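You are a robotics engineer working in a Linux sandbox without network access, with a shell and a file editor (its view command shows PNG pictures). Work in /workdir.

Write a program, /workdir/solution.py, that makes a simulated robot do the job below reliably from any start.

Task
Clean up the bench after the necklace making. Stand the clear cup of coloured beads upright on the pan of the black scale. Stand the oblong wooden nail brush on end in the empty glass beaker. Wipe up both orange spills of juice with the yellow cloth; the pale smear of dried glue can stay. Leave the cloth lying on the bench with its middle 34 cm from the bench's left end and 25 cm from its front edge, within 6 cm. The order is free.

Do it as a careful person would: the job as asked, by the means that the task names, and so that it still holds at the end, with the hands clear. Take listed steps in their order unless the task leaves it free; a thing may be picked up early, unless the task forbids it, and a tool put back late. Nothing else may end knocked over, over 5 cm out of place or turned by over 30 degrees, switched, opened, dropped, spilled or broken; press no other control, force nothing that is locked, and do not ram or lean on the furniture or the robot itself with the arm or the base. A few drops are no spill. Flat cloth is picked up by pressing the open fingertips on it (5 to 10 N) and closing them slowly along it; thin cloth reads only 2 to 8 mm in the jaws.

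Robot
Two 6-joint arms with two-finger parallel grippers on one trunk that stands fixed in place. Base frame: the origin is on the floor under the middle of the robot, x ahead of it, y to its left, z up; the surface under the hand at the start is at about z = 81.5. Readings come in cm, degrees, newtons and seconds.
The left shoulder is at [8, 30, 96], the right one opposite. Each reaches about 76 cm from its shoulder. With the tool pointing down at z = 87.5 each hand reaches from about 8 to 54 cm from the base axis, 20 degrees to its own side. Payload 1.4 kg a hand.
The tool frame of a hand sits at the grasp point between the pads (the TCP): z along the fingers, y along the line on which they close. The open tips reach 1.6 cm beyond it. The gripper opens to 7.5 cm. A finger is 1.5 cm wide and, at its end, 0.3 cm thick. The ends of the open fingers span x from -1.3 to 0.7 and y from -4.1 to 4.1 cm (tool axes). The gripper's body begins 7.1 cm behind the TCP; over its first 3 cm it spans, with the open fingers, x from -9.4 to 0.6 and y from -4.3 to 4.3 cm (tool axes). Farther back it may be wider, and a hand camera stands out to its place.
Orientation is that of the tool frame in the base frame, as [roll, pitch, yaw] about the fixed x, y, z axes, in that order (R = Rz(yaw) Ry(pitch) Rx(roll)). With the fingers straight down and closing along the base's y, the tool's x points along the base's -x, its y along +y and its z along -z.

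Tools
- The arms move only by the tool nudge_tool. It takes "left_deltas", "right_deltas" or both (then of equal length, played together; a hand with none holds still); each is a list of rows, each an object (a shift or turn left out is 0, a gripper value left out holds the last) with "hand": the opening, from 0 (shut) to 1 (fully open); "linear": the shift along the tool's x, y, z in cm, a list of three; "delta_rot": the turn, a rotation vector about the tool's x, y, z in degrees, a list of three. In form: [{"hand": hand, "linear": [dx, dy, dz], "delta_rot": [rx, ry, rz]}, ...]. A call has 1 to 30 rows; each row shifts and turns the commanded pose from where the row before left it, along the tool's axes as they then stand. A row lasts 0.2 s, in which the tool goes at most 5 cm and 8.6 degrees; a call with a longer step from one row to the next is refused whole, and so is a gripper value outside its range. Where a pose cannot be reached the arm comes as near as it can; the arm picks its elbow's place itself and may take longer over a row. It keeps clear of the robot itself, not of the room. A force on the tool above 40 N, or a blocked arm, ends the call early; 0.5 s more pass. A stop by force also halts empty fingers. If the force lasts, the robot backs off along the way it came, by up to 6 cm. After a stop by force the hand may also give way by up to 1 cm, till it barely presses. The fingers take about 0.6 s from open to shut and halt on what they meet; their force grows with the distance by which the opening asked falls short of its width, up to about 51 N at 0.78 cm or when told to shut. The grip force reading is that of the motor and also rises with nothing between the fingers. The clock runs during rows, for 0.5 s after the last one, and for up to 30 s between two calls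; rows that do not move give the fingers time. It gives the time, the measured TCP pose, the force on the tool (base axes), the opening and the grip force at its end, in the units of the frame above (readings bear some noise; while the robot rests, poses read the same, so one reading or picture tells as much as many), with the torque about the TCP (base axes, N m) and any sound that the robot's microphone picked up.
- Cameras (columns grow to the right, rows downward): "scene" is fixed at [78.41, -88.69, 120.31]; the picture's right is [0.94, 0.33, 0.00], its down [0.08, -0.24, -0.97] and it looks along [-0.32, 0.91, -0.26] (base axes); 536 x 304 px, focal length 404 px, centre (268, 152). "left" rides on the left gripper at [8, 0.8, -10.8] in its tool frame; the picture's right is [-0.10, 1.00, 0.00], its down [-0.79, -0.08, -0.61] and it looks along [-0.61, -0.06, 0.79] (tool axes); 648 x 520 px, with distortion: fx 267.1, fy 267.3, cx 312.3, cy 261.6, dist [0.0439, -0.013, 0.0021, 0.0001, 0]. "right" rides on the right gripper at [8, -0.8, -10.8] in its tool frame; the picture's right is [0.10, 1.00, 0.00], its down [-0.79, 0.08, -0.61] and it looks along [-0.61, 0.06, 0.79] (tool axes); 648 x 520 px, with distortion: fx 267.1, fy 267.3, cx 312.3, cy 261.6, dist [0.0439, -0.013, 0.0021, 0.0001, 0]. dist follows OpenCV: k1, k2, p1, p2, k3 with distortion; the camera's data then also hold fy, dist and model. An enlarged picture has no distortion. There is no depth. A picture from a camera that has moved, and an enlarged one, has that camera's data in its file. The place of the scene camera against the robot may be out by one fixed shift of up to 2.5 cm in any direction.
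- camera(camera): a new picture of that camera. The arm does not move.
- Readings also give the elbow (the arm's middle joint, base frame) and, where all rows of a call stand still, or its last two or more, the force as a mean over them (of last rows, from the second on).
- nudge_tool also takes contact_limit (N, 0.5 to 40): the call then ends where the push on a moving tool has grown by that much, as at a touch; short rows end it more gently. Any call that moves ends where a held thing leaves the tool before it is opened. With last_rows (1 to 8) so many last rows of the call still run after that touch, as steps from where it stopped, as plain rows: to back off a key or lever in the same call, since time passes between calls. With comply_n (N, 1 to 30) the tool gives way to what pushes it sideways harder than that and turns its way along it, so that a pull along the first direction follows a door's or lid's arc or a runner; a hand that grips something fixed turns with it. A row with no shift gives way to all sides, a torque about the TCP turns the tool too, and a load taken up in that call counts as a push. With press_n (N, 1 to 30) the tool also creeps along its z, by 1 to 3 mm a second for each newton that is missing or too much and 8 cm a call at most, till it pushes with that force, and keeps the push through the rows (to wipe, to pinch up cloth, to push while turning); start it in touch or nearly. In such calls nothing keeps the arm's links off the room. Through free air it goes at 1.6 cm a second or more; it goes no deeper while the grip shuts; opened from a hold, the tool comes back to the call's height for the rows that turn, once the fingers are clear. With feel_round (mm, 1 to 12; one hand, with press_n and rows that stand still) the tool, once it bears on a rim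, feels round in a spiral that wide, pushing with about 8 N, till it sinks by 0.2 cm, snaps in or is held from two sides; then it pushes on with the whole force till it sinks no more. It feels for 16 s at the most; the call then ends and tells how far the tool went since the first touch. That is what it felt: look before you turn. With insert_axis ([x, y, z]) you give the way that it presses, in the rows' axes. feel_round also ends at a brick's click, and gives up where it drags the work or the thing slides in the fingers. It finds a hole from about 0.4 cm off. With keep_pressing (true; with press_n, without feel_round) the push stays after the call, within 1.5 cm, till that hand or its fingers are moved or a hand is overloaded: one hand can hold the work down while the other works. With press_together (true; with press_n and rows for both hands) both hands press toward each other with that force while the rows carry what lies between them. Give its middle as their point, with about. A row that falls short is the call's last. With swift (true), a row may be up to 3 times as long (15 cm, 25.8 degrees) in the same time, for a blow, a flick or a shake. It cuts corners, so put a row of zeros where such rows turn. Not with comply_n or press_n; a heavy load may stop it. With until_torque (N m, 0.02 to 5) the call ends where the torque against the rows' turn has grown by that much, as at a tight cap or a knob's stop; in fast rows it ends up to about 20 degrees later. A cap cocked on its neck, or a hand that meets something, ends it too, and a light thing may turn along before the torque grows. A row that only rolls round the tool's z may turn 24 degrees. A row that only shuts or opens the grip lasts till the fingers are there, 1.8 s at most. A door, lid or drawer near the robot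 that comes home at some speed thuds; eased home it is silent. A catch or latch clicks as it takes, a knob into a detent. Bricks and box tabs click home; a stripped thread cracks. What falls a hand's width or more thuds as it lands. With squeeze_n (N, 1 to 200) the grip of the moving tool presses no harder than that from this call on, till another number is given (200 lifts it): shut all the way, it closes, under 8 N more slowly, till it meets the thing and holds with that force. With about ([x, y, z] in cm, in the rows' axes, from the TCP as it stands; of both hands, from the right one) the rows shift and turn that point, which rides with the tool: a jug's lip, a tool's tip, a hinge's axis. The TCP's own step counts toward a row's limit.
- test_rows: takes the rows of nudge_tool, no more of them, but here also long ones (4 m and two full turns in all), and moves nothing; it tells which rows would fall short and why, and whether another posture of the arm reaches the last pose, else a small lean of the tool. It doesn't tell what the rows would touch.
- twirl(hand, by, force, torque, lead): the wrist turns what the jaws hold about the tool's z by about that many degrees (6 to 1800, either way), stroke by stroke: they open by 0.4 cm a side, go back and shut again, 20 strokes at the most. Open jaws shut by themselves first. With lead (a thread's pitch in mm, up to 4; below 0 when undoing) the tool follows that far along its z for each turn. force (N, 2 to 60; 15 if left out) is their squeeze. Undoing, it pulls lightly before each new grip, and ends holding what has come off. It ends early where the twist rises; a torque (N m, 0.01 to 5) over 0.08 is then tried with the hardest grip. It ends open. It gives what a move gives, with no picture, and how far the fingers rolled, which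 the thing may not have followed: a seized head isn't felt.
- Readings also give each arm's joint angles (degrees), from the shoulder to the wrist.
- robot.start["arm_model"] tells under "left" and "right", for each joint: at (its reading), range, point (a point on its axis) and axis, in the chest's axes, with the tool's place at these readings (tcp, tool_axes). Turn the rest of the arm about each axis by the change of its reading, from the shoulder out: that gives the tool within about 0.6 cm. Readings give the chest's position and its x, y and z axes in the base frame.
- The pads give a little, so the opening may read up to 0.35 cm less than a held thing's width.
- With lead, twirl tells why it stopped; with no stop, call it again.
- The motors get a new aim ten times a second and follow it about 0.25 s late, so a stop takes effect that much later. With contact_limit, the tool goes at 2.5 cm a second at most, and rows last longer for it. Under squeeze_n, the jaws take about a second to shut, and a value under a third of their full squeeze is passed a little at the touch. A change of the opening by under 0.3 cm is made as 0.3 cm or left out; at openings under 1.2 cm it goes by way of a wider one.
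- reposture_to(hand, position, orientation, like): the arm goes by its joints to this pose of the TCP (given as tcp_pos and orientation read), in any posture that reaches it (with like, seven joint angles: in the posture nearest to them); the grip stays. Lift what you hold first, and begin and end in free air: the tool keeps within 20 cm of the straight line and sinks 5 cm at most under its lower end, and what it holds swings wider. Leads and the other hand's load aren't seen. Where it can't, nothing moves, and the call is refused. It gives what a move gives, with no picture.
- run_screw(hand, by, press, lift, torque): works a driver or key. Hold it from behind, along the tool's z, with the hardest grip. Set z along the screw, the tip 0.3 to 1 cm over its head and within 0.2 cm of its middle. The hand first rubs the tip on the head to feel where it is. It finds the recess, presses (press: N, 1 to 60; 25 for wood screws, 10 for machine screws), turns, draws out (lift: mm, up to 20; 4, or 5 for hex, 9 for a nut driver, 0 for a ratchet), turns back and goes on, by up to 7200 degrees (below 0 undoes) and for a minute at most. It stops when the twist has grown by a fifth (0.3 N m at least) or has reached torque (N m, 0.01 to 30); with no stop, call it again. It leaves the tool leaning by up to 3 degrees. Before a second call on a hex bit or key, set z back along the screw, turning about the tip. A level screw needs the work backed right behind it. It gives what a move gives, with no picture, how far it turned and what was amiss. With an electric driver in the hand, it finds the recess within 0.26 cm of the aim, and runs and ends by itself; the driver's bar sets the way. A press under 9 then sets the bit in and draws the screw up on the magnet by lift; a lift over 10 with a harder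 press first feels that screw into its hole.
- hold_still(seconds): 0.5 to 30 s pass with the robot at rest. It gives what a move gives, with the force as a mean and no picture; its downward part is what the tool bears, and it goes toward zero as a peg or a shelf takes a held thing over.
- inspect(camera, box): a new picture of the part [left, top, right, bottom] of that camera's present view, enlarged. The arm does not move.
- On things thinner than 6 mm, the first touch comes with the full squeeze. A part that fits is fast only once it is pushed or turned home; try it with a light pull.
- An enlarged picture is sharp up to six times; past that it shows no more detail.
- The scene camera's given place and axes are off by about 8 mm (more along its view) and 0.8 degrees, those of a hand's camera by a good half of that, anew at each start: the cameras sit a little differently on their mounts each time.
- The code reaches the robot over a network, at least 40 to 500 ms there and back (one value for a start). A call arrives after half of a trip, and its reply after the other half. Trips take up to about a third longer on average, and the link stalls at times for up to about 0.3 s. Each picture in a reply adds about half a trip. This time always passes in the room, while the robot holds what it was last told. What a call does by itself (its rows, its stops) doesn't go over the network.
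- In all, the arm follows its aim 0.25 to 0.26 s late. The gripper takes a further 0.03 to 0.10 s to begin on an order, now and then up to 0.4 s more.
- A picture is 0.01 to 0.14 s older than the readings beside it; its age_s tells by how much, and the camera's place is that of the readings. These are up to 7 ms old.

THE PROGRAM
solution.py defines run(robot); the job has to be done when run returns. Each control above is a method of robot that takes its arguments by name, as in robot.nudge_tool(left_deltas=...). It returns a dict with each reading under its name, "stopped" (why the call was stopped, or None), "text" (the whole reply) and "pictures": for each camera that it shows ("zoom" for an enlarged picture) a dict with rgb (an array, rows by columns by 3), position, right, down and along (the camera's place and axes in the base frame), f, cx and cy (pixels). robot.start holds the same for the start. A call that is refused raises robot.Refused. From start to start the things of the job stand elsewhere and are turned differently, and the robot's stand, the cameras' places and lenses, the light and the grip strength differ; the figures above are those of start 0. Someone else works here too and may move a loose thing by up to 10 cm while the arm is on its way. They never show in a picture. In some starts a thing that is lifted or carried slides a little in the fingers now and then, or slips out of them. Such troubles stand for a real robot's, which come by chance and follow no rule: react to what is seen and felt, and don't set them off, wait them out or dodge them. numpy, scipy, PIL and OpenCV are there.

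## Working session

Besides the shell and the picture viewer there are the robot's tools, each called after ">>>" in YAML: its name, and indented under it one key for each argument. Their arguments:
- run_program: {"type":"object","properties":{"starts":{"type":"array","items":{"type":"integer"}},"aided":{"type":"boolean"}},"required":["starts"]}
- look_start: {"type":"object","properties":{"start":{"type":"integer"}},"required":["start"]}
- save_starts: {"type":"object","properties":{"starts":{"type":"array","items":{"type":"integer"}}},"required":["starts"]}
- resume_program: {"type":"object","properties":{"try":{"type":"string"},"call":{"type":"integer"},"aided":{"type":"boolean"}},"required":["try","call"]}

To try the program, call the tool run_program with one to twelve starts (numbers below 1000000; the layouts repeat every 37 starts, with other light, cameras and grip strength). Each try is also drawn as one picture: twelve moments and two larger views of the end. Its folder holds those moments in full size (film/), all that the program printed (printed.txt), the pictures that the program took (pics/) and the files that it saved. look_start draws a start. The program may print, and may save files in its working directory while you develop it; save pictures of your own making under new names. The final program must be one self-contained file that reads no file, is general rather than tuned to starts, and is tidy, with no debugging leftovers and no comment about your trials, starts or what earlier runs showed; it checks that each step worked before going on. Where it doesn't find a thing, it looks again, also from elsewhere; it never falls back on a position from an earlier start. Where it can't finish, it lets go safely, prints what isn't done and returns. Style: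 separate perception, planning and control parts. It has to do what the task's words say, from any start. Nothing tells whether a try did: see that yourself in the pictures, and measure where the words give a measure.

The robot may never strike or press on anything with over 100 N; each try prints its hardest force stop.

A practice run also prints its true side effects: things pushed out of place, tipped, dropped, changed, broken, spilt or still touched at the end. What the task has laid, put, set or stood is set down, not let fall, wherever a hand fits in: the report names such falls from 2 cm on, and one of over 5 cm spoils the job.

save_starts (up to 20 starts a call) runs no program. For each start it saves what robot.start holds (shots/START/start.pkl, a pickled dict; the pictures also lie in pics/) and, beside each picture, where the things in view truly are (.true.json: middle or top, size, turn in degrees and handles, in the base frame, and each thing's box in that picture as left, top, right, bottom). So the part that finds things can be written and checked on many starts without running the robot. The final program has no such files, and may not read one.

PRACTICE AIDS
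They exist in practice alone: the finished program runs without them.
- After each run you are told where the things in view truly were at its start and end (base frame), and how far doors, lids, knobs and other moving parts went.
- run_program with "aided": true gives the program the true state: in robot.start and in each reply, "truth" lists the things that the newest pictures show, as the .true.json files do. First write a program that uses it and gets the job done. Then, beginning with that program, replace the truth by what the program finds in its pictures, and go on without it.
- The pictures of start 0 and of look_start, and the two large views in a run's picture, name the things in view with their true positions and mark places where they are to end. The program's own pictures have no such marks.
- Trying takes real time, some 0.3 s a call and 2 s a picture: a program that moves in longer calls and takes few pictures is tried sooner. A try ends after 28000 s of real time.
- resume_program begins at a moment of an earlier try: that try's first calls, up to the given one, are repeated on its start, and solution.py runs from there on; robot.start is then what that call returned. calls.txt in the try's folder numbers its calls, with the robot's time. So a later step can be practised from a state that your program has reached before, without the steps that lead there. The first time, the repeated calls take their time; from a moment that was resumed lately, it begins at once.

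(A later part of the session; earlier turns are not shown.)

>>> run_program:
  starts: [96,97,98,99,100,102,103,104,105,107]

```text
start 96: the program ran to its end; ended at 323 s after 178 calls; force stops 0; side effects: none; picture: runs/025_start96/film.png
truly, at the start (base frame, cm): bead cup middle [42.6, -17.6, 85.8], turned -96.0 degrees; kitchen scale pan top [61.8, -23.0, 83.3], turned -90.0 degrees; nail brush middle [46.1, 27.5, 83.2], turned 107.0 degrees; lab beaker middle [23.9, -17.1, 86.2], turned -133.0 degrees; cleaning cloth middle [56.2, 5.8, 81.6], its own corners [[43.9, 18.4, 81.6], [43.5, -5.5, 81.7], [67.7, -6.2, 81.6], [68.1, 17.7, 81.6]], 100% lying open; index card middle [32.0, 27.0, 81.6], turned -90.0 degrees; kitchen scale tare button middle [51.4, -28.5, 83.4], slid to -0.0 (shut 0.0, open 0.2); rubber stamp middle [53.0, 30.0, 85.4], turned -90.0 degrees; plywood offcut middle [52.0, -34.0, 81.8], turned -40.0 degrees; kitchen scale middle [60.0, -23.0, 82.4], turned -90.0 degrees; ink pad middle [70.0, 26.0, 82.3], turned -90.0 degrees; battery charger middle [66.0, -45.0, 82.9], turned -90.0 degrees; battery tester middle [57.0, -60.0, 82.9], turned -98.0 degrees; test key middle [59.2, -60.3, 84.4], slid to -0.0 (shut 0.0, open 0.2); plywood offcut middle [73.0, -12.0, 81.8], turned -110.0 degrees; tools drawer middle [36.2, 8.0, 55.4], slid to 0.0 (shut 0.0, open 35.0)
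truly, at the end (base frame, cm): bead cup middle [60.8, -22.4, 87.6], turned -133.0 degrees; kitchen scale pan top [61.8, -23.0, 83.3], turned -90.0 degrees; nail brush middle [24.3, -17.5, 86.6], turned -86.0 degrees; lab beaker middle [23.9, -17.1, 86.2], turned -133.0 degrees; cleaning cloth middle [44.6, 6.5, 82.7], its own corners [[41.1, 10.7, 83.5], [37.7, 5.7, 81.7], [44.6, -2.2, 81.6], [46.4, 12.7, 81.9]], 23% lying open; index card middle [32.0, 27.0, 81.6], turned -90.0 degrees; plywood offcut middle [52.0, -34.0, 81.8], turned -40.0 degrees; battery tester middle [57.0, -60.0, 82.9], turned -98.0 degrees; kitchen scale tare button middle [51.4, -28.5, 83.4], slid to -0.0 (shut 0.0, open 0.2); test key middle [59.2, -60.3, 84.4], slid to -0.0 (shut 0.0, open 0.2); rubber stamp middle [53.0, 30.0, 85.4], turned -90.0 degrees; rechargeable battery middle [56.0, -70.2, 82.6], turned 0.0 degrees
truly, parts that move: kitchen scale tare button slides from 0 (shut) to 2 (open) mm: -0 at the start, -0 to -0 on the way, -0 at the end; test key slides from 0 (shut) to 2 (open) mm: -0 at the start, -0 to -0 on the way, -0 at the end; tools drawer slides from 0 (shut) to 350 (open) mm: 0 at the start, 0 to 0 on the way, 0 at the end; left spring contact slides from 0 (shut) to 4 (open) mm: -0 at the start, -0 to -0 on the way, -0 at the end; right spring contact slides from 0 (shut) to 4 (open) mm: -0 at the start, -0 to -0 on the way, -0 at the end; charger switch turns from -12 (shut) to 12 (open) degrees: -12 at the start, -12 to -12 on the way, -12 at the end; tester spring contact slides from 0 (shut) to 4 (open) mm: -0 at the start, -0 to -0 on the way, -0 at the end

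start 97: the program ran to its end; ended at 441 s after 219 calls; force stops 0; side effects: none; picture: runs/025_start97/film.png
truly, at the start (base frame, cm): bead cup middle [41.1, 1.8, 85.8], turned -106.0 degrees; kitchen scale pan top [66.8, 2.0, 83.3], turned -90.0 degrees; nail brush middle [45.2, 51.7, 83.2], turned 53.0 degrees; lab beaker middle [30.7, 15.0, 86.2], turned 98.0 degrees; cleaning cloth middle [61.2, 30.8, 81.6], its own corners [[48.9, 43.4, 81.6], [48.5, 19.5, 81.7], [72.7, 18.8, 81.6], [73.1, 42.7, 81.6]], 100% lying open; long workbench top [61.0, -20.0, 81.5], turned -90.0 degrees; tester spring contact middle [57.1, -34.3, 84.1], slid to -0.0 (shut 0.0, open 0.4); index card middle [37.0, 52.0, 81.6], turned -90.0 degrees; battery tester middle [62.0, -35.0, 82.9], turned -98.0 degrees; right spring contact middle [66.1, -21.8, 84.1], slid to -0.0 (shut 0.0, open 0.4); plywood offcut middle [57.0, -9.0, 81.8], turned -40.0 degrees; rechargeable battery middle [61.0, -49.2, 82.6], turned 0.0 degrees; battery tray middle [61.0, -49.0, 82.4], turned -90.0 degrees; rubber stamp middle [58.0, 55.0, 85.4], turned -90.0 degrees; kitchen scale tare button middle [56.4, -3.5, 83.4], slid to -0.0 (shut 0.0, open 0.2); rechargeable battery middle [61.0, -53.2, 82.6], turned 0.0 degrees
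truly, at the end (base frame, cm): bead cup middle [64.0, 1.1, 87.6], turned -161.0 degrees; kitchen scale pan top [66.8, 2.0, 83.3], turned -90.0 degrees; lab beaker middle [30.7, 15.0, 86.2], turned 97.0 degrees; cleaning cloth middle [51.0, 32.6, 82.3], its own corners [[44.7, 34.6, 81.6], [43.7, 30.1, 81.6], [56.6, 24.8, 81.6], [55.1, 41.8, 81.6]], 33% lying open; long workbench top [61.0, -20.0, 81.5], turned -90.0 degrees; index card middle [37.0, 52.0, 81.6], turned -90.0 degrees; rubber stamp middle [58.0, 55.0, 85.4], turned -90.0 degrees; cross screwdriver middle [55.0, -68.0, 83.0], turned -84.0 degrees; rechargeable battery middle [61.0, -53.2, 82.6], turned 0.0 degrees; rechargeable battery middle [61.0, -49.2, 82.6], turned 0.0 degrees; battery tray middle [61.0, -49.0, 82.4], turned -90.0 degrees
truly, parts that move: tester spring contact slides from 0 (shut) to 4 (open) mm: -0 at the start, -0 to -0 on the way, -0 at the end; right spring contact slides from 0 (shut) to 4 (open) mm: -0 at the start, -0 to -0 on the way, -0 at the end; kitchen scale tare button slides from 0 (shut) to 2 (open) mm: -0 at the start, -0 to -0 on the way, -0 at the end; test key slides from 0 (shut) to 2 (open) mm: -0 at the start, -0 to -0 on the way, -0 at the end; left spring contact slides from 0 (shut) to 4 (open) mm: -0 at the start, -0 to -0 on the way, -0 at the end; charger switch turns from -12 (shut) to 12 (open) degrees: -12 at the start, -12 to -12 on the way, -12 at the end; tools drawer slides from 0 (shut) to 350 (open) mm: 0 at the start, 0 to 0 on the way, 0 at the end

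start 98: the program ran to its end; ended at 411 s after 185 calls; force stops 0; side effects: none; picture: runs/025_start98/film.png
truly, at the start (base frame, cm): bead cup middle [42.0, -23.0, 85.8], turned -90.0 degrees; kitchen scale pan top [61.8, -33.0, 83.3], turned -90.0 degrees; nail brush middle [40.9, 23.1, 83.2], turned -168.0 degrees; lab beaker middle [31.9, -23.4, 86.2], turned 146.0 degrees; cleaning cloth middle [56.2, -4.2, 81.6], its own corners [[43.9, 8.4, 81.6], [43.5, -15.5, 81.7], [67.7, -16.2, 81.6], [68.1, 7.7, 81.6]], 100% lying open; long workbench top [56.0, -55.0, 81.5], turned -90.0 degrees; kitchen scale tare button middle [51.4, -38.5, 83.4], slid to -0.0 (shut 0.0, open 0.2); kitchen scale middle [60.0, -33.0, 82.4], turned -90.0 degrees; plywood offcut middle [52.0, -44.0, 81.8], turned -40.0 degrees; index card middle [32.0, 17.0, 81.6], turned -90.0 degrees; rubber stamp middle [53.0, 20.0, 85.4], turned -90.0 degrees; plywood offcut middle [73.0, -22.0, 81.8], turned -110.0 degrees; left spring contact middle [61.1, -53.2, 84.1], slid to -0.0 (shut 0.0, open 0.4); battery charger middle [66.0, -55.0, 82.9], turned -90.0 degrees; ink pad middle [70.0, 16.0, 82.3], turned -90.0 degrees; charger switch middle [69.5, -57.7, 84.6], turned to -12.0 degrees (shut -12.0, open 12.0)
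truly, at the end (base frame, cm): bead cup middle [59.4, -32.6, 87.6], turned -121.0 degrees; kitchen scale pan top [61.8, -33.0, 83.3], turned -90.0 degrees; nail brush middle [32.6, -23.7, 86.6], turned -65.0 degrees; lab beaker middle [32.0, -23.4, 86.2], turned 146.0 degrees; cleaning cloth middle [46.1, -5.2, 82.8], its own corners [[41.3, -5.0, 82.4], [40.3, -4.3, 82.0], [42.3, -12.3, 81.6], [51.5, -0.9, 81.6]], 20% lying open; long workbench top [56.0, -55.0, 81.5], turned -90.0 degrees; index card middle [32.0, 17.0, 81.6], turned -90.0 degrees
truly, parts that move: kitchen scale tare button slides from 0 (shut) to 2 (open) mm: -0 at the start, -0 to -0 on the way, -0 at the end; left spring contact slides from 0 (shut) to 4 (open) mm: -0 at the start, -0 to -0 on the way, -0 at the end; charger switch turns from -12 (shut) to 12 (open) degrees: -12 at the start, -12 to -12 on the way, -12 at the end; tester spring contact slides from 0 (shut) to 4 (open) mm: -0 at the start, -0 to -0 on the way, -0 at the end; right spring contact slides from 0 (shut) to 4 (open) mm: -0 at the start, -0 to -0 on the way, -0 at the end; test key slides from 0 (shut) to 2 (open) mm: -0 at the start, -0 to -0 on the way, -0 at the end

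start 99: the program ran to its end; ended at 265 s after 150 calls; force stops 0; side effects: none; picture: runs/025_start99/film.png
truly, at the start (base frame, cm): bead cup middle [37.0, -9.5, 85.8], turned 144.0 degrees; kitchen scale pan top [61.8, -23.0, 83.3], turned -90.0 degrees; nail brush middle [46.0, 25.8, 83.2], turned -125.0 degrees; lab beaker middle [26.1, -13.2, 86.2], turned -99.0 degrees; cleaning cloth middle [56.2, 5.8, 81.6], its own corners [[43.9, 18.4, 81.6], [43.5, -5.5, 81.7], [67.7, -6.2, 81.6], [68.1, 17.7, 81.6]], 100% lying open; long workbench top [56.0, -45.0, 81.5], turned -90.0 degrees; index card middle [32.0, 27.0, 81.6], turned -90.0 degrees; kitchen scale tare button middle [51.4, -28.5, 83.4], slid to -0.0 (shut 0.0, open 0.2); rubber stamp middle [53.0, 30.0, 85.4], turned -90.0 degrees; plywood offcut middle [52.0, -34.0, 81.8], turned -40.0 degrees; kitchen scale middle [60.0, -23.0, 82.4], turned -90.0 degrees; ink pad middle [70.0, 26.0, 82.3], turned -90.0 degrees; battery charger middle [66.0, -45.0, 82.9], turned -90.0 degrees; battery tester middle [57.0, -60.0, 82.9], turned -98.0 degrees; test key middle [59.2, -60.3, 84.4], slid to -0.0 (shut 0.0, open 0.2); plywood offcut middle [73.0, -12.0, 81.8], turned -110.0 degrees
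truly, at the end (base frame, cm): bead cup middle [59.7, -22.9, 87.6], turned 93.0 degrees; kitchen scale pan top [61.8, -23.0, 83.3], turned -90.0 degrees; lab beaker middle [26.1, -13.2, 86.2], turned -99.0 degrees; cleaning cloth middle [45.1, 6.9, 82.4], its own corners [[38.6, 6.1, 81.9], [38.6, 4.3, 81.6], [50.4, -2.6, 81.6], [46.7, 19.3, 81.6]], 41% lying open; long workbench top [56.0, -45.0, 81.5], turned -90.0 degrees; index card middle [32.0, 27.0, 81.6], turned -90.0 degrees; tester spring contact middle [52.1, -59.3, 84.1], slid to -0.0 (shut 0.0, open 0.4); plywood offcut middle [52.0, -34.0, 81.8], turned -40.0 degrees; battery tester middle [57.0, -60.0, 82.9], turned -98.0 degrees; kitchen scale tare button middle [51.4, -28.5, 83.4], slid to -0.0 (shut 0.0, open 0.2); rubber stamp middle [53.0, 30.0, 85.4], turned -90.0 degrees; test key middle [59.2, -60.3, 84.4], slid to -0.0 (shut 0.0, open 0.2); rechargeable battery middle [56.0, -70.2, 82.6], turned 0.0 degrees
truly, parts that move: kitchen scale tare button slides from 0 (shut) to 2 (open) mm: -0 at the start, -0 to -0 on the way, -0 at the end; test key slides from 0 (shut) to 2 (open) mm: -0 at the start, -0 to -0 on the way, -0 at the end; right spring contact slides from 0 (shut) to 4 (open) mm: -0 at the start, -0 to -0 on the way, -0 at the end; left spring contact slides from 0 (shut) to 4 (open) mm: -0 at the start, -0 to -0 on the way, -0 at the end; charger switch turns from -12 (shut) to 12 (open) degrees: -12 at the start, -12 to -12 on the way, -12 at the end; tester spring contact slides from 0 (shut) to 4 (open) mm: -0 at the start, -0 to -0 on the way, -0 at the end

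start 100: the program ran to its end; ended at 368 s after 177 calls; force stops 0; side effects: none; picture: runs/025_start100/film.png
truly, at the start (base frame, cm): bead cup middle [39.6, -20.1, 85.8], turned -83.0 degrees; kitchen scale pan top [61.8, -23.0, 83.3], turned -90.0 degrees; nail brush middle [45.6, 29.9, 83.2], turned 96.0 degrees; lab beaker middle [29.6, -21.8, 86.2], turned 164.0 degrees; cleaning cloth middle [56.2, 5.8, 81.6], its own corners [[43.9, 18.4, 81.6], [43.5, -5.5, 81.7], [67.7, -6.2, 81.6], [68.1, 17.7, 81.6]], 100% lying open; long workbench top [56.0, -45.0, 81.5], turned -90.0 degrees; index card middle [32.0, 27.0, 81.6], turned -90.0 degrees; kitchen scale tare button middle [51.4, -28.5, 83.4], slid to -0.0 (shut 0.0, open 0.2); plywood offcut middle [52.0, -34.0, 81.8], turned -40.0 degrees; rubber stamp middle [53.0, 30.0, 85.4], turned -90.0 degrees; kitchen scale middle [60.0, -23.0, 82.4], turned -90.0 degrees; ink pad middle [70.0, 26.0, 82.3], turned -90.0 degrees; battery charger middle [66.0, -45.0, 82.9], turned -90.0 degrees; charger switch middle [69.5, -47.7, 84.6], turned to -12.0 degrees (shut -12.0, open 12.0); battery tester middle [57.0, -60.0, 82.9], turned -98.0 degrees; test key middle [59.2, -60.3, 84.4], slid to -0.0 (shut 0.0, open 0.2)
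truly, at the end (base frame, cm): bead cup middle [59.3, -23.1, 87.6], turned -65.0 degrees; kitchen scale pan top [61.8, -23.0, 83.3], turned -90.0 degrees; nail brush middle [30.4, -21.5, 86.6], turned -51.0 degrees; lab beaker middle [29.7, -21.5, 86.2], turned 165.0 degrees; cleaning cloth middle [44.3, 3.7, 82.5], its own corners [[43.7, 10.8, 81.6], [41.4, 8.6, 81.7], [41.2, -4.2, 81.6], [53.4, 6.7, 81.6]], 24% lying open; long workbench top [56.0, -45.0, 81.5], turned -90.0 degrees; plywood offcut middle [52.0, -34.0, 81.8], turned -40.0 degrees; battery tester middle [57.0, -60.0, 82.9], turned -98.0 degrees; test key middle [59.2, -60.3, 84.4], slid to -0.0 (shut 0.0, open 0.2); rubber stamp middle [53.0, 30.0, 85.4], turned -90.0 degrees; kitchen scale tare button middle [51.4, -28.5, 83.4], slid to -0.0 (shut 0.0, open 0.2); rechargeable battery middle [56.0, -70.2, 82.6], turned 0.0 degrees
truly, parts that move: kitchen scale tare button slides from 0 (shut) to 2 (open) mm: -0 at the start, -0 to -0 on the way, -0 at the end; charger switch turns from -12 (shut) to 12 (open) degrees: -12 at the start, -12 to -12 on the way, -12 at the end; test key slides from 0 (shut) to 2 (open) mm: -0 at the start, -0 to -0 on the way, -0 at the end; left spring contact slides from 0 (shut) to 4 (open) mm: -0 at the start, -0 to -0 on the way, -0 at the end; right spring contact slides from 0 (shut) to 4 (open) mm: -0 at the start, -0 to -0 on the way, -0 at the end; tester spring contact slides from 0 (shut) to 4 (open) mm: -0 at the start, -0 to -0 on the way, -0 at the end

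start 102: the program ran to its end; ended at 336 s after 170 calls; force stops 0; side effects: none; picture: runs/025_start102/film.png
truly, at the start (base frame, cm): bead cup middle [32.0, -10.7, 85.8], turned -6.0 degrees; kitchen scale pan top [61.8, -23.0, 83.3], turned -90.0 degrees; nail brush middle [44.2, 26.3, 83.2], turned -92.0 degrees; lab beaker middle [33.7, -22.8, 86.2], turned 21.0 degrees; cleaning cloth middle [56.2, 5.8, 81.6], its own corners [[43.9, 18.4, 81.6], [43.5, -5.5, 81.7], [67.7, -6.2, 81.6], [68.1, 17.7, 81.6]], 100% lying open; long workbench top [56.0, -45.0, 81.5], turned -90.0 degrees; index card middle [32.0, 27.0, 81.6], turned -90.0 degrees; kitchen scale tare button middle [51.4, -28.5, 83.4], slid to -0.0 (shut 0.0, open 0.2); rubber stamp middle [53.0, 30.0, 85.4], turned -90.0 degrees; plywood offcut middle [52.0, -34.0, 81.8], turned -40.0 degrees; kitchen scale middle [60.0, -23.0, 82.4], turned -90.0 degrees; ink pad middle [70.0, 26.0, 82.3], turned -90.0 degrees; battery charger middle [66.0, -45.0, 82.9], turned -90.0 degrees; charger switch middle [69.5, -47.7, 84.6], turned to -12.0 degrees (shut -12.0, open 12.0); battery tester middle [57.0, -60.0, 82.9], turned -98.0 degrees; test key middle [59.2, -60.3, 84.4], slid to -0.0 (shut 0.0, open 0.2)
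truly, at the end (base frame, cm): bead cup middle [59.8, -23.6, 87.6], turned -14.0 degrees; kitchen scale pan top [61.8, -23.0, 83.3], turned -90.0 degrees; nail brush middle [34.4, -22.8, 86.6], turned 120.0 degrees; lab beaker middle [33.8, -22.7, 86.2], turned 23.0 degrees; cleaning cloth middle [46.6, 4.9, 82.6], its own corners [[42.3, 8.5, 81.6], [41.8, 7.1, 81.6], [45.0, -4.5, 81.6], [49.4, 15.0, 81.6]], 30% lying open; long workbench top [56.0, -45.0, 81.5], turned -90.0 degrees; index card middle [32.0, 27.0, 81.6], turned -90.0 degrees; plywood offcut middle [52.0, -34.0, 81.8], turned -40.0 degrees; battery tester middle [57.0, -60.0, 82.9], turned -98.0 degrees; rubber stamp middle [53.0, 30.0, 85.4], turned -90.0 degrees; kitchen scale tare button middle [51.4, -28.5, 83.4], slid to -0.0 (shut 0.0, open 0.2); test key middle [59.2, -60.3, 84.4], slid to -0.0 (shut 0.0, open 0.2); rechargeable battery middle [56.0, -70.2, 82.6], turned 0.0 degrees
truly, parts that move: kitchen scale tare button slides from 0 (shut) to 2 (open) mm: -0 at the start, -0 to -0 on the way, -0 at the end; charger switch turns from -12 (shut) to 12 (open) degrees: -12 at the start, -12 to -12 on the way, -12 at the end; test key slides from 0 (shut) to 2 (open) mm: -0 at the start, -0 to -0 on the way, -0 at the end; left spring contact slides from 0 (shut) to 4 (open) mm: -0 at the start, -0 to -0 on the way, -0 at the end; tester spring contact slides from 0 (shut) to 4 (open) mm: -0 at the start, -0 to -0 on the way, -0 at the end; right spring contact slides from 0 (shut) to 4 (open) mm: -0 at the start, -0 to -0 on the way, -0 at the end; tools drawer slides from 0 (shut) to 350 (open) mm: 0 at the start, 0 to 0 on the way, 0 at the end

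start 103: the program ran to its end; ended at 297 s after 159 calls; force stops 0; side effects: none; picture: runs/025_start103/film.png
truly, at the start (base frame, cm): bead cup middle [35.8, -9.7, 85.8], turned -85.0 degrees; kitchen scale pan top [61.8, -23.0, 83.3], turned -90.0 degrees; nail brush middle [43.5, 26.9, 83.2], turned 149.0 degrees; lab beaker middle [33.4, -22.9, 86.2], turned 20.0 degrees; cleaning cloth middle [56.2, 5.8, 81.6], its own corners [[43.9, 18.4, 81.6], [43.5, -5.5, 81.7], [67.7, -6.2, 81.6], [68.1, 17.7, 81.6]], 100% lying open; long workbench top [56.0, -45.0, 81.5], turned -90.0 degrees; index card middle [32.0, 27.0, 81.6], turned -90.0 degrees; kitchen scale tare button middle [51.4, -28.5, 83.4], slid to -0.0 (shut 0.0, open 0.2); rubber stamp middle [53.0, 30.0, 85.4], turned -90.0 degrees; plywood offcut middle [52.0, -34.0, 81.8], turned -40.0 degrees; kitchen scale middle [60.0, -23.0, 82.4], turned -90.0 degrees; ink pad middle [70.0, 26.0, 82.3], turned -90.0 degrees; battery charger middle [66.0, -45.0, 82.9], turned -90.0 degrees; charger switch middle [69.5, -47.7, 84.6], turned to -12.0 degrees (shut -12.0, open 12.0); battery tester middle [57.0, -60.0, 82.9], turned -98.0 degrees; test key middle [59.2, -60.3, 84.4], slid to -0.0 (shut 0.0, open 0.2)
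truly, at the end (base frame, cm): bead cup middle [60.5, -22.4, 87.6], turned -137.0 degrees; kitchen scale pan top [61.8, -23.0, 83.3], turned -90.0 degrees; nail brush middle [33.3, -22.2, 86.6], turned -67.0 degrees; lab beaker middle [33.3, -22.6, 86.2], turned 20.0 degrees; cleaning cloth middle [44.9, 7.0, 82.3], its own corners [[38.9, 8.6, 81.6], [39.3, 4.6, 82.4], [47.7, -3.8, 81.6], [47.1, 18.5, 81.6]], 36% lying open; long workbench top [56.0, -45.0, 81.5], turned -90.0 degrees; index card middle [32.0, 27.0, 81.6], turned -90.0 degrees; plywood offcut middle [52.0, -34.0, 81.8], turned -40.0 degrees; battery tester middle [57.0, -60.0, 82.9], turned -98.0 degrees; rubber stamp middle [53.0, 30.0, 85.4], turned -90.0 degrees; kitchen scale tare button middle [51.4, -28.5, 83.4], slid to -0.0 (shut 0.0, open 0.2); test key middle [59.2, -60.3, 84.4], slid to -0.0 (shut 0.0, open 0.2); rechargeable battery middle [56.0, -70.2, 82.6], turned 0.0 degrees
truly, parts that move: kitchen scale tare button slides from 0 (shut) to 2 (open) mm: -0 at the start, -0 to -0 on the way, -0 at the end; charger switch turns from -12 (shut) to 12 (open) degrees: -12 at the start, -12 to -12 on the way, -12 at the end; test key slides from 0 (shut) to 2 (open) mm: -0 at the start, -0 to -0 on the way, -0 at the end; right spring contact slides from 0 (shut) to 4 (open) mm: -0 at the start, -0 to -0 on the way, -0 at the end; left spring contact slides from 0 (shut) to 4 (open) mm: -0 at the start, -0 to -0 on the way, -0 at the end; tester spring contact slides from 0 (shut) to 4 (open) mm: -0 at the start, -0 to -0 on the way, -0 at the end; tools drawer slides from 0 (shut) to 350 (open) mm: 0 at the start, 0 to 0 on the way, 0 at the end

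start 104: the program ran to its end; ended at 432 s after 211 calls; force stops 0; side effects: none; picture: runs/025_start104/film.png
truly, at the start (base frame, cm): bead cup middle [42.7, -19.1, 85.8], turned -8.0 degrees; kitchen scale pan top [61.8, -23.0, 83.3], turned -90.0 degrees; nail brush middle [43.6, 28.9, 83.2], turned -16.0 degrees; lab beaker middle [24.4, -17.2, 86.2], turned 62.0 degrees; cleaning cloth middle [56.2, 5.8, 81.6], its own corners [[43.9, 18.4, 81.6], [43.5, -5.5, 81.7], [67.7, -6.2, 81.6], [68.1, 17.7, 81.6]], 100% lying open; index card middle [32.0, 27.0, 81.6], turned -90.0 degrees; kitchen scale tare button middle [51.4, -28.5, 83.4], slid to -0.0 (shut 0.0, open 0.2); rubber stamp middle [53.0, 30.0, 85.4], turned -90.0 degrees; plywood offcut middle [52.0, -34.0, 81.8], turned -40.0 degrees; kitchen scale middle [60.0, -23.0, 82.4], turned -90.0 degrees; ink pad middle [70.0, 26.0, 82.3], turned -90.0 degrees; battery charger middle [66.0, -45.0, 82.9], turned -90.0 degrees; battery tester middle [57.0, -60.0, 82.9], turned -98.0 degrees; test key middle [59.2, -60.3, 84.4], slid to -0.0 (shut 0.0, open 0.2); plywood offcut middle [73.0, -12.0, 81.8], turned -110.0 degrees
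truly, at the end (base frame, cm): bead cup middle [59.9, -23.0, 87.6], turned -47.0 degrees; kitchen scale pan top [61.8, -23.0, 83.3], turned -90.0 degrees; nail brush middle [24.4, -16.6, 86.6], turned 92.0 degrees; lab beaker middle [24.5, -17.1, 86.2], turned 62.0 degrees; cleaning cloth middle [46.2, 7.8, 82.5], its own corners [[42.3, 7.2, 82.6], [41.4, 12.6, 81.8], [41.0, -1.6, 81.6], [50.7, 13.4, 81.6]], 29% lying open; index card middle [31.2, 27.0, 81.6], turned -98.0 degrees; plywood offcut middle [52.0, -34.0, 81.8], turned -40.0 degrees; rubber stamp middle [53.0, 30.0, 85.4], turned -90.0 degrees; battery tester middle [57.0, -60.0, 82.9], turned -98.0 degrees; test key middle [59.2, -60.3, 84.4], slid to -0.0 (shut 0.0, open 0.2); kitchen scale tare button middle [51.4, -28.5, 83.4], slid to -0.0 (shut 0.0, open 0.2); rechargeable battery middle [56.0, -70.2, 82.6], turned 0.0 degrees
truly, parts that move: kitchen scale tare button slides from 0 (shut) to 2 (open) mm: -0 at the start, -0 to -0 on the way, -0 at the end; test key slides from 0 (shut) to 2 (open) mm: -0 at the start, -0 to -0 on the way, -0 at the end; right spring contact slides from 0 (shut) to 4 (open) mm: -0 at the start, -0 to -0 on the way, -0 at the end; left spring contact slides from 0 (shut) to 4 (open) mm: -0 at the start, -0 to -0 on the way, -0 at the end; charger switch turns from -12 (shut) to 12 (open) degrees: -12 at the start, -12 to -12 on the way, -12 at the end; tester spring contact slides from 0 (shut) to 4 (open) mm: -0 at the start, -0 to -0 on the way, -0 at the end

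start 105: the program ran to its end; ended at 446 s after 210 calls; force stops 0; side effects: none; picture: runs/025_start105/film.png
truly, at the start (base frame, cm): bead cup middle [41.5, -23.0, 85.8], turned 53.0 degrees; kitchen scale pan top [61.8, -23.0, 83.3], turned -90.0 degrees; nail brush middle [42.7, 26.7, 83.2], turned 68.0 degrees; lab beaker middle [27.2, -16.8, 86.2], turned -85.0 degrees; cleaning cloth middle [56.2, 5.8, 81.6], its own corners [[43.9, 18.4, 81.6], [43.5, -5.5, 81.7], [67.7, -6.2, 81.6], [68.1, 17.7, 81.6]], 100% lying open; long workbench top [56.0, -45.0, 81.5], turned -90.0 degrees; index card middle [32.0, 27.0, 81.6], turned -90.0 degrees; rubber stamp middle [53.0, 30.0, 85.4], turned -90.0 degrees; plywood offcut middle [52.0, -34.0, 81.8], turned -40.0 degrees; ink pad middle [70.0, 26.0, 82.3], turned -90.0 degrees; kitchen scale middle [60.0, -23.0, 82.4], turned -90.0 degrees; tester spring contact middle [52.1, -59.3, 84.1], slid to -0.0 (shut 0.0, open 0.4); battery charger middle [66.0, -45.0, 82.9], turned -90.0 degrees; battery tester middle [57.0, -60.0, 82.9], turned -98.0 degrees; test key middle [59.2, -60.3, 84.4], slid to -0.0 (shut 0.0, open 0.2); charger switch middle [69.5, -47.7, 84.6], turned to -12.0 degrees (shut -12.0, open 12.0)
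truly, at the end (base frame, cm): bead cup middle [60.7, -22.8, 87.6], turned 19.0 degrees; kitchen scale pan top [61.8, -23.0, 83.3], turned -90.0 degrees; nail brush middle [27.5, -16.3, 86.6], turned 108.0 degrees; lab beaker middle [27.4, -16.8, 86.2], turned -85.0 degrees; cleaning cloth middle [44.0, 5.7, 82.5], its own corners [[48.3, 8.9, 83.5], [47.8, 10.6, 82.0], [36.4, 5.5, 81.6], [48.4, -1.7, 81.7]], 22% lying open; long workbench top [56.0, -45.0, 81.5], turned -90.0 degrees; index card middle [32.0, 27.0, 81.6], turned -90.0 degrees; plywood offcut middle [52.0, -34.0, 81.8], turned -40.0 degrees; rubber stamp middle [53.0, 30.0, 85.4], turned -90.0 degrees; battery tester middle [57.0, -60.0, 82.9], turned -98.0 degrees; kitchen scale tare button middle [51.4, -28.5, 83.4], slid to -0.0 (shut 0.0, open 0.2); test key middle [59.2, -60.3, 84.4], slid to -0.0 (shut 0.0, open 0.2); rechargeable battery middle [56.0, -70.2, 82.6], turned 0.0 degrees
truly, parts that move: tester spring contact slides from 0 (shut) to 4 (open) mm: -0 at the start, -0 to -0 on the way, -0 at the end; test key slides from 0 (shut) to 2 (open) mm: -0 at the start, -0 to -0 on the way, -0 at the end; charger switch turns from -12 (shut) to 12 (open) degrees: -12 at the start, -12 to -12 on the way, -12 at the end; kitchen scale tare button slides from 0 (shut) to 2 (open) mm: -0 at the start, -0 to -0 on the way, -0 at the end; left spring contact slides from 0 (shut) to 4 (open) mm: -0 at the start, -0 to -0 on the way, -0 at the end; right spring contact slides from 0 (shut) to 4 (open) mm: -0 at the start, -0 to -0 on the way, -0 at the end

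start 107: the program ran to its end; ended at 361 s after 173 calls; force stops 0; side effects: none; picture: runs/025_start107/film.png
truly, at the start (base frame, cm): bead cup middle [41.4, -17.1, 85.8], turned 20.0 degrees; kitchen scale pan top [61.8, -23.0, 83.3], turned -90.0 degrees; nail brush middle [46.8, 30.0, 83.2], turned -70.0 degrees; lab beaker middle [24.0, -19.4, 86.2], turned -82.0 degrees; cleaning cloth middle [56.2, 5.8, 81.6], its own corners [[43.9, 18.4, 81.6], [43.5, -5.5, 81.7], [67.7, -6.2, 81.6], [68.1, 17.7, 81.6]], 100% lying open; index card middle [32.0, 27.0, 81.6], turned -90.0 degrees; kitchen scale tare button middle [51.4, -28.5, 83.4], slid to -0.0 (shut 0.0, open 0.2); rubber stamp middle [53.0, 30.0, 85.4], turned -90.0 degrees; plywood offcut middle [52.0, -34.0, 81.8], turned -40.0 degrees; kitchen scale middle [60.0, -23.0, 82.4], turned -90.0 degrees; ink pad middle [70.0, 26.0, 82.3], turned -90.0 degrees; battery tester middle [57.0, -60.0, 82.9], turned -98.0 degrees; test key middle [59.2, -60.3, 84.4], slid to -0.0 (shut 0.0, open 0.2); plywood offcut middle [73.0, -12.0, 81.8], turned -110.0 degrees; controller board middle [71.0, -56.0, 82.0], turned -70.0 degrees
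truly, at the end (base frame, cm): bead cup middle [61.0, -22.1, 87.6], turned -11.0 degrees; kitchen scale pan top [61.8, -23.0, 83.3], turned -90.0 degrees; nail brush middle [23.9, -19.0, 86.6], turned 112.0 degrees; lab beaker middle [24.0, -19.4, 86.2], turned -82.0 degrees; cleaning cloth middle [46.0, 4.9, 82.8], its own corners [[41.7, 6.3, 82.2], [41.1, 7.1, 82.1], [43.7, -2.0, 81.6], [50.3, 12.0, 81.6]], 22% lying open; index card middle [32.0, 27.0, 81.6], turned -90.0 degrees; plywood offcut middle [52.0, -34.0, 81.8], turned -40.0 degrees; kitchen scale tare button middle [51.4, -28.5, 83.4], slid to -0.0 (shut 0.0, open 0.2); battery tester middle [57.0, -60.0, 82.9], turned -98.0 degrees; rubber stamp middle [53.0, 30.0, 85.4], turned -90.0 degrees; test key middle [59.2, -60.3, 84.4], slid to -0.0 (shut 0.0, open 0.2); rechargeable battery middle [56.0, -70.2, 82.6], turned 0.0 degrees
truly, parts that move: kitchen scale tare button slides from 0 (shut) to 2 (open) mm: -0 at the start, -0 to -0 on the way, -0 at the end; test key slides from 0 (shut) to 2 (open) mm: -0 at the start, -0 to -0 on the way, -0 at the end; left spring contact slides from 0 (shut) to 4 (open) mm: -0 at the start, -0 to -0 on the way, -0 at the end; right spring contact slides from 0 (shut) to 4 (open) mm: -0 at the start, -0 to -0 on the way, -0 at the end; charger switch turns from -12 (shut) to 12 (open) degrees: -12 at the start, -12 to -12 on the way, -12 at the end; tester spring contact slides from 0 (shut) to 4 (open) mm: -0 at the start, -0 to -0 on the way, -0 at the end
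```

```bash
cd /workdir && python3 dev/sum.py 025; for s in 96 97 98 99 100 102 103 104 105 107; do echo "$s: $(cat runs/025_start$s/printed.txt | tr '\n' '|' | cut -c1-300)"; done; python3 dev/endv.py $(for s in 96 97 98 99 100 102 103 104 105 107; do echo 025_start$s; done)
```

```text
025_start99 cg 0.5 18.6; 
   !62 Planning anew: the brush has moved.
     bg 3.54 47.3; rim 1.0; J 43.31 A560; pinch 0.21; J 0.0 A214; END 265s real 580 cpu 21
025_start103 cg 0.48 18.8; bg 3.53 55.2; TURN; bg 3.5 55.6; rim 0.98; J 43.02 A558; pinch 0.24; J 0.2 A186; END 297s real 670 cpu 23
025_start97 cg 0.87 11.0; 
   !52 Looking again: the scale is not under the cup.
     cg 0.83 25.5; bg 3.52 50.4; TURN; bg 3.5 50.7; rim 1.0; J 43.06 A552; pinch 0.61; J 0.27 A177; END 440s real 778 cpu 35
025_start96 cg 0.5 19.3; 
   !62 Planning anew: the brush has moved.
     bg 3.5 45.0; rim 0.72; J 42.84 A561; pinch 0.2; J 0.72 A199; pinch 0.4; J 0.0 A123; END 323s real 1089 cpu 23
025_start100 cg 0.44 17.1; 
   !61 Planning anew: the brush has moved.
     bg 3.51 51.0; rim 1.0; J 42.57 A542; pinch 0.21; J 2.0 A172; pinch 0.38; J 0.0 A116; END 368s real 1090 cpu 22
025_start102 cg 0.53 18.7; bg 3.5 47.2; rim 0.78; J 43.65 A566; pinch 0.23; J 0.47 A184; pinch 0.33; J 0.0 A162; END 336s real 1103 cpu 22
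025_start98 cg 0.45 17.7; bg 3.53 47.8; TURN; bg 3.5 47.1; rim 0.79; J 42.3 A566; pinch 0.22; J 0.65 A170; pinch 0.64; J 0.0 A121; END 411s real 1221 cpu 25
025_start104 cg 0.46 20.3; 
   !58 Planning anew: the brush has moved.
     bg 3.52 46.9; TURN; bg 3.51 46.0; rim 0.74; J 43.63 A564; pinch 0.21; J 1.48 A204; pinch 0.43; J 0.04 A155; pinch 0.43; J 0.04 A147; END 432s real 1438 cpu 30
025_start107 cg 0.42 18.4; bg 3.5 46.7; rim 1.0; J 42.73 A562; pinch 0.23; J 6.52 A178; pinch 0.65; J 0.0 A146; END 361s real 1415 cpu 23
025_start105 cg 0.48 19.6; bg 3.5 45.4; rim 1.0; J 43.63 A557; pinch 0.46; J 2.02 A172; pinch 0.39; J 0.34 A140; pinch 0.3; J 0.0 A92; pinch 0.55; J 0.0 A116; END 446s real 1605 cpu 24
96: 
97: 
98: 
99: 
100: 
102: 
103: 
104: 
105: 
107: 
```

View /workdir/view/a.png

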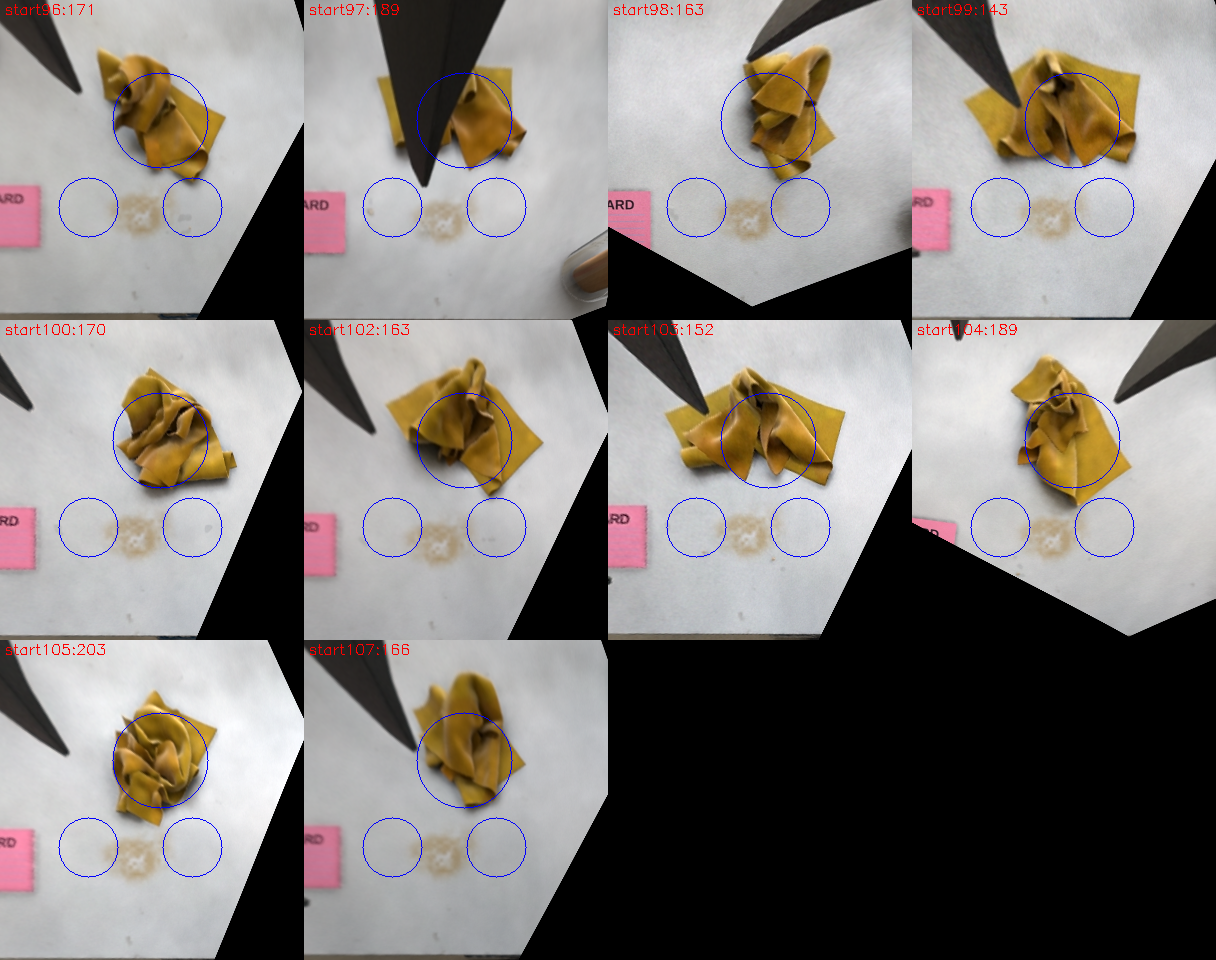

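```bash
cd /workdir && for s in 96 99 100 104; do echo == $s; grep -n -i -E "brush|Planning" runs/025_start$s/out.txt | cut -c1-220 | head -8; done; grep -n -i -B3 -A3 "not under" runs/025_start97/out.txt | cut -c1-220
```

```text
== 96
7:[36 48s] survey: in beaker False brush (array([46.11, 27.66, 83.2 ]), array([-0.3 ,  0.95,  0.  ]), array([0., 0., 1.])) stamp [53.5 30.1 81.5] card [32.24 27.08 81.5 ]
13:[58 97s] brush [46.11 27.63 83.2 ] 1
14:[61 101s] brush [41.99 30.83 83.2 ] 1
15:[62 104s] Planning anew: the brush has moved.
16:[65 107s] brush [41.85 30.91 83.2 ] 1
17:[68 110s] brush [41.78 30.78 83.2 ] 1
18:[70 115s] brush grip 3.5 45.0
19:[72 117s] held brush 3.5 (array([2.73, 0.08, 1.92]), array([ 0.2 , -2.6 , -0.89]))
== 99
7:[36 48s] survey: in beaker False brush (array([45.84, 26.2 , 83.2 ]), array([0.56, 0.83, 0.  ]), array([0., 0., 1.])) stamp [53.1 30.1 81.5] card [31.94 26.88 81.5 ]
13:[59 101s] brush [45.97 25.62 83.2 ] 1
14:[61 103s] brush [45.73 32.2  83.2 ] 1
15:[62 106s] Planning anew: the brush has moved.
16:[65 109s] brush [45.69 32.59 83.2 ] 1
17:[68 113s] brush [45.73 32.62 83.2 ] 1
18:[71 118s] brush grip 3.54 47.3
19:[73 120s] held brush 3.54 (array([ 2.48, -0.06,  2.24]), array([-0.09, -0.93, -1.17]))
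== 100
7:[36 54s] survey: in beaker False brush (array([45.63, 30.09, 83.2 ]), array([-0.1 ,  0.99,  0.  ]), array([0., 0., 1.])) stamp [53.5 30.4 81.5] card [32.07 26.97 81.5 ]
13:[57 103s] brush [45.5  30.32 83.2 ] 1
14:[60 107s] brush [38.86 32.04 83.2 ] 1
15:[61 110s] Planning anew: the brush has moved.
16:[64 113s] brush [38.72 31.9  83.2 ] 1
17:[67 118s] brush [38.65 31.82 83.2 ] 1
18:[69 122s] brush grip 3.51 51.0
19:[71 124s] held brush 3.51 (array([ 2.82, -0.03,  1.67]), array([-0.05, -0.08,  1.1 ]))
== 104
7:[36 55s] survey: in beaker False brush (array([43.71, 29.23, 83.2 ]), array([-0.97,  0.26,  0.  ]), array([0., 0., 1.])) stamp [53.2 30.4 81.5] card [32.24 27.39 81.5 ]
13:[57 107s] brush [42.6  36.73 83.2 ] 1
14:[58 109s] Planning anew: the brush has moved.
15:[61 115s] brush [42.53 37.08 83.2 ] 1
16:[64 119s] brush [42.59 36.95 83.2 ] 1
17:[69 128s] brush grip 3.52 46.9
18:[76 148s] brush [26.09 14.17 83.2 ] 1
20:[80 158s] brush [25.92 14.16 83.2 ] 1
9-[39 70s] cup [41.32  1.66 81.5 ] 1
10-[42 74s] cup [41.68  1.86 81.5 ] 1
11-[45 82s] cup grip 0.87 11.0
12:[52 97s] Looking again: the scale is not under the cup.
13-[98 179s] scale [64.53  1.91 81.5 ] 16
14-[98 179s] cup [42.72  0.98 81.5 ] 16
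15-[98 179s] cloth [60.89 30.88 81.5 ] 16
```

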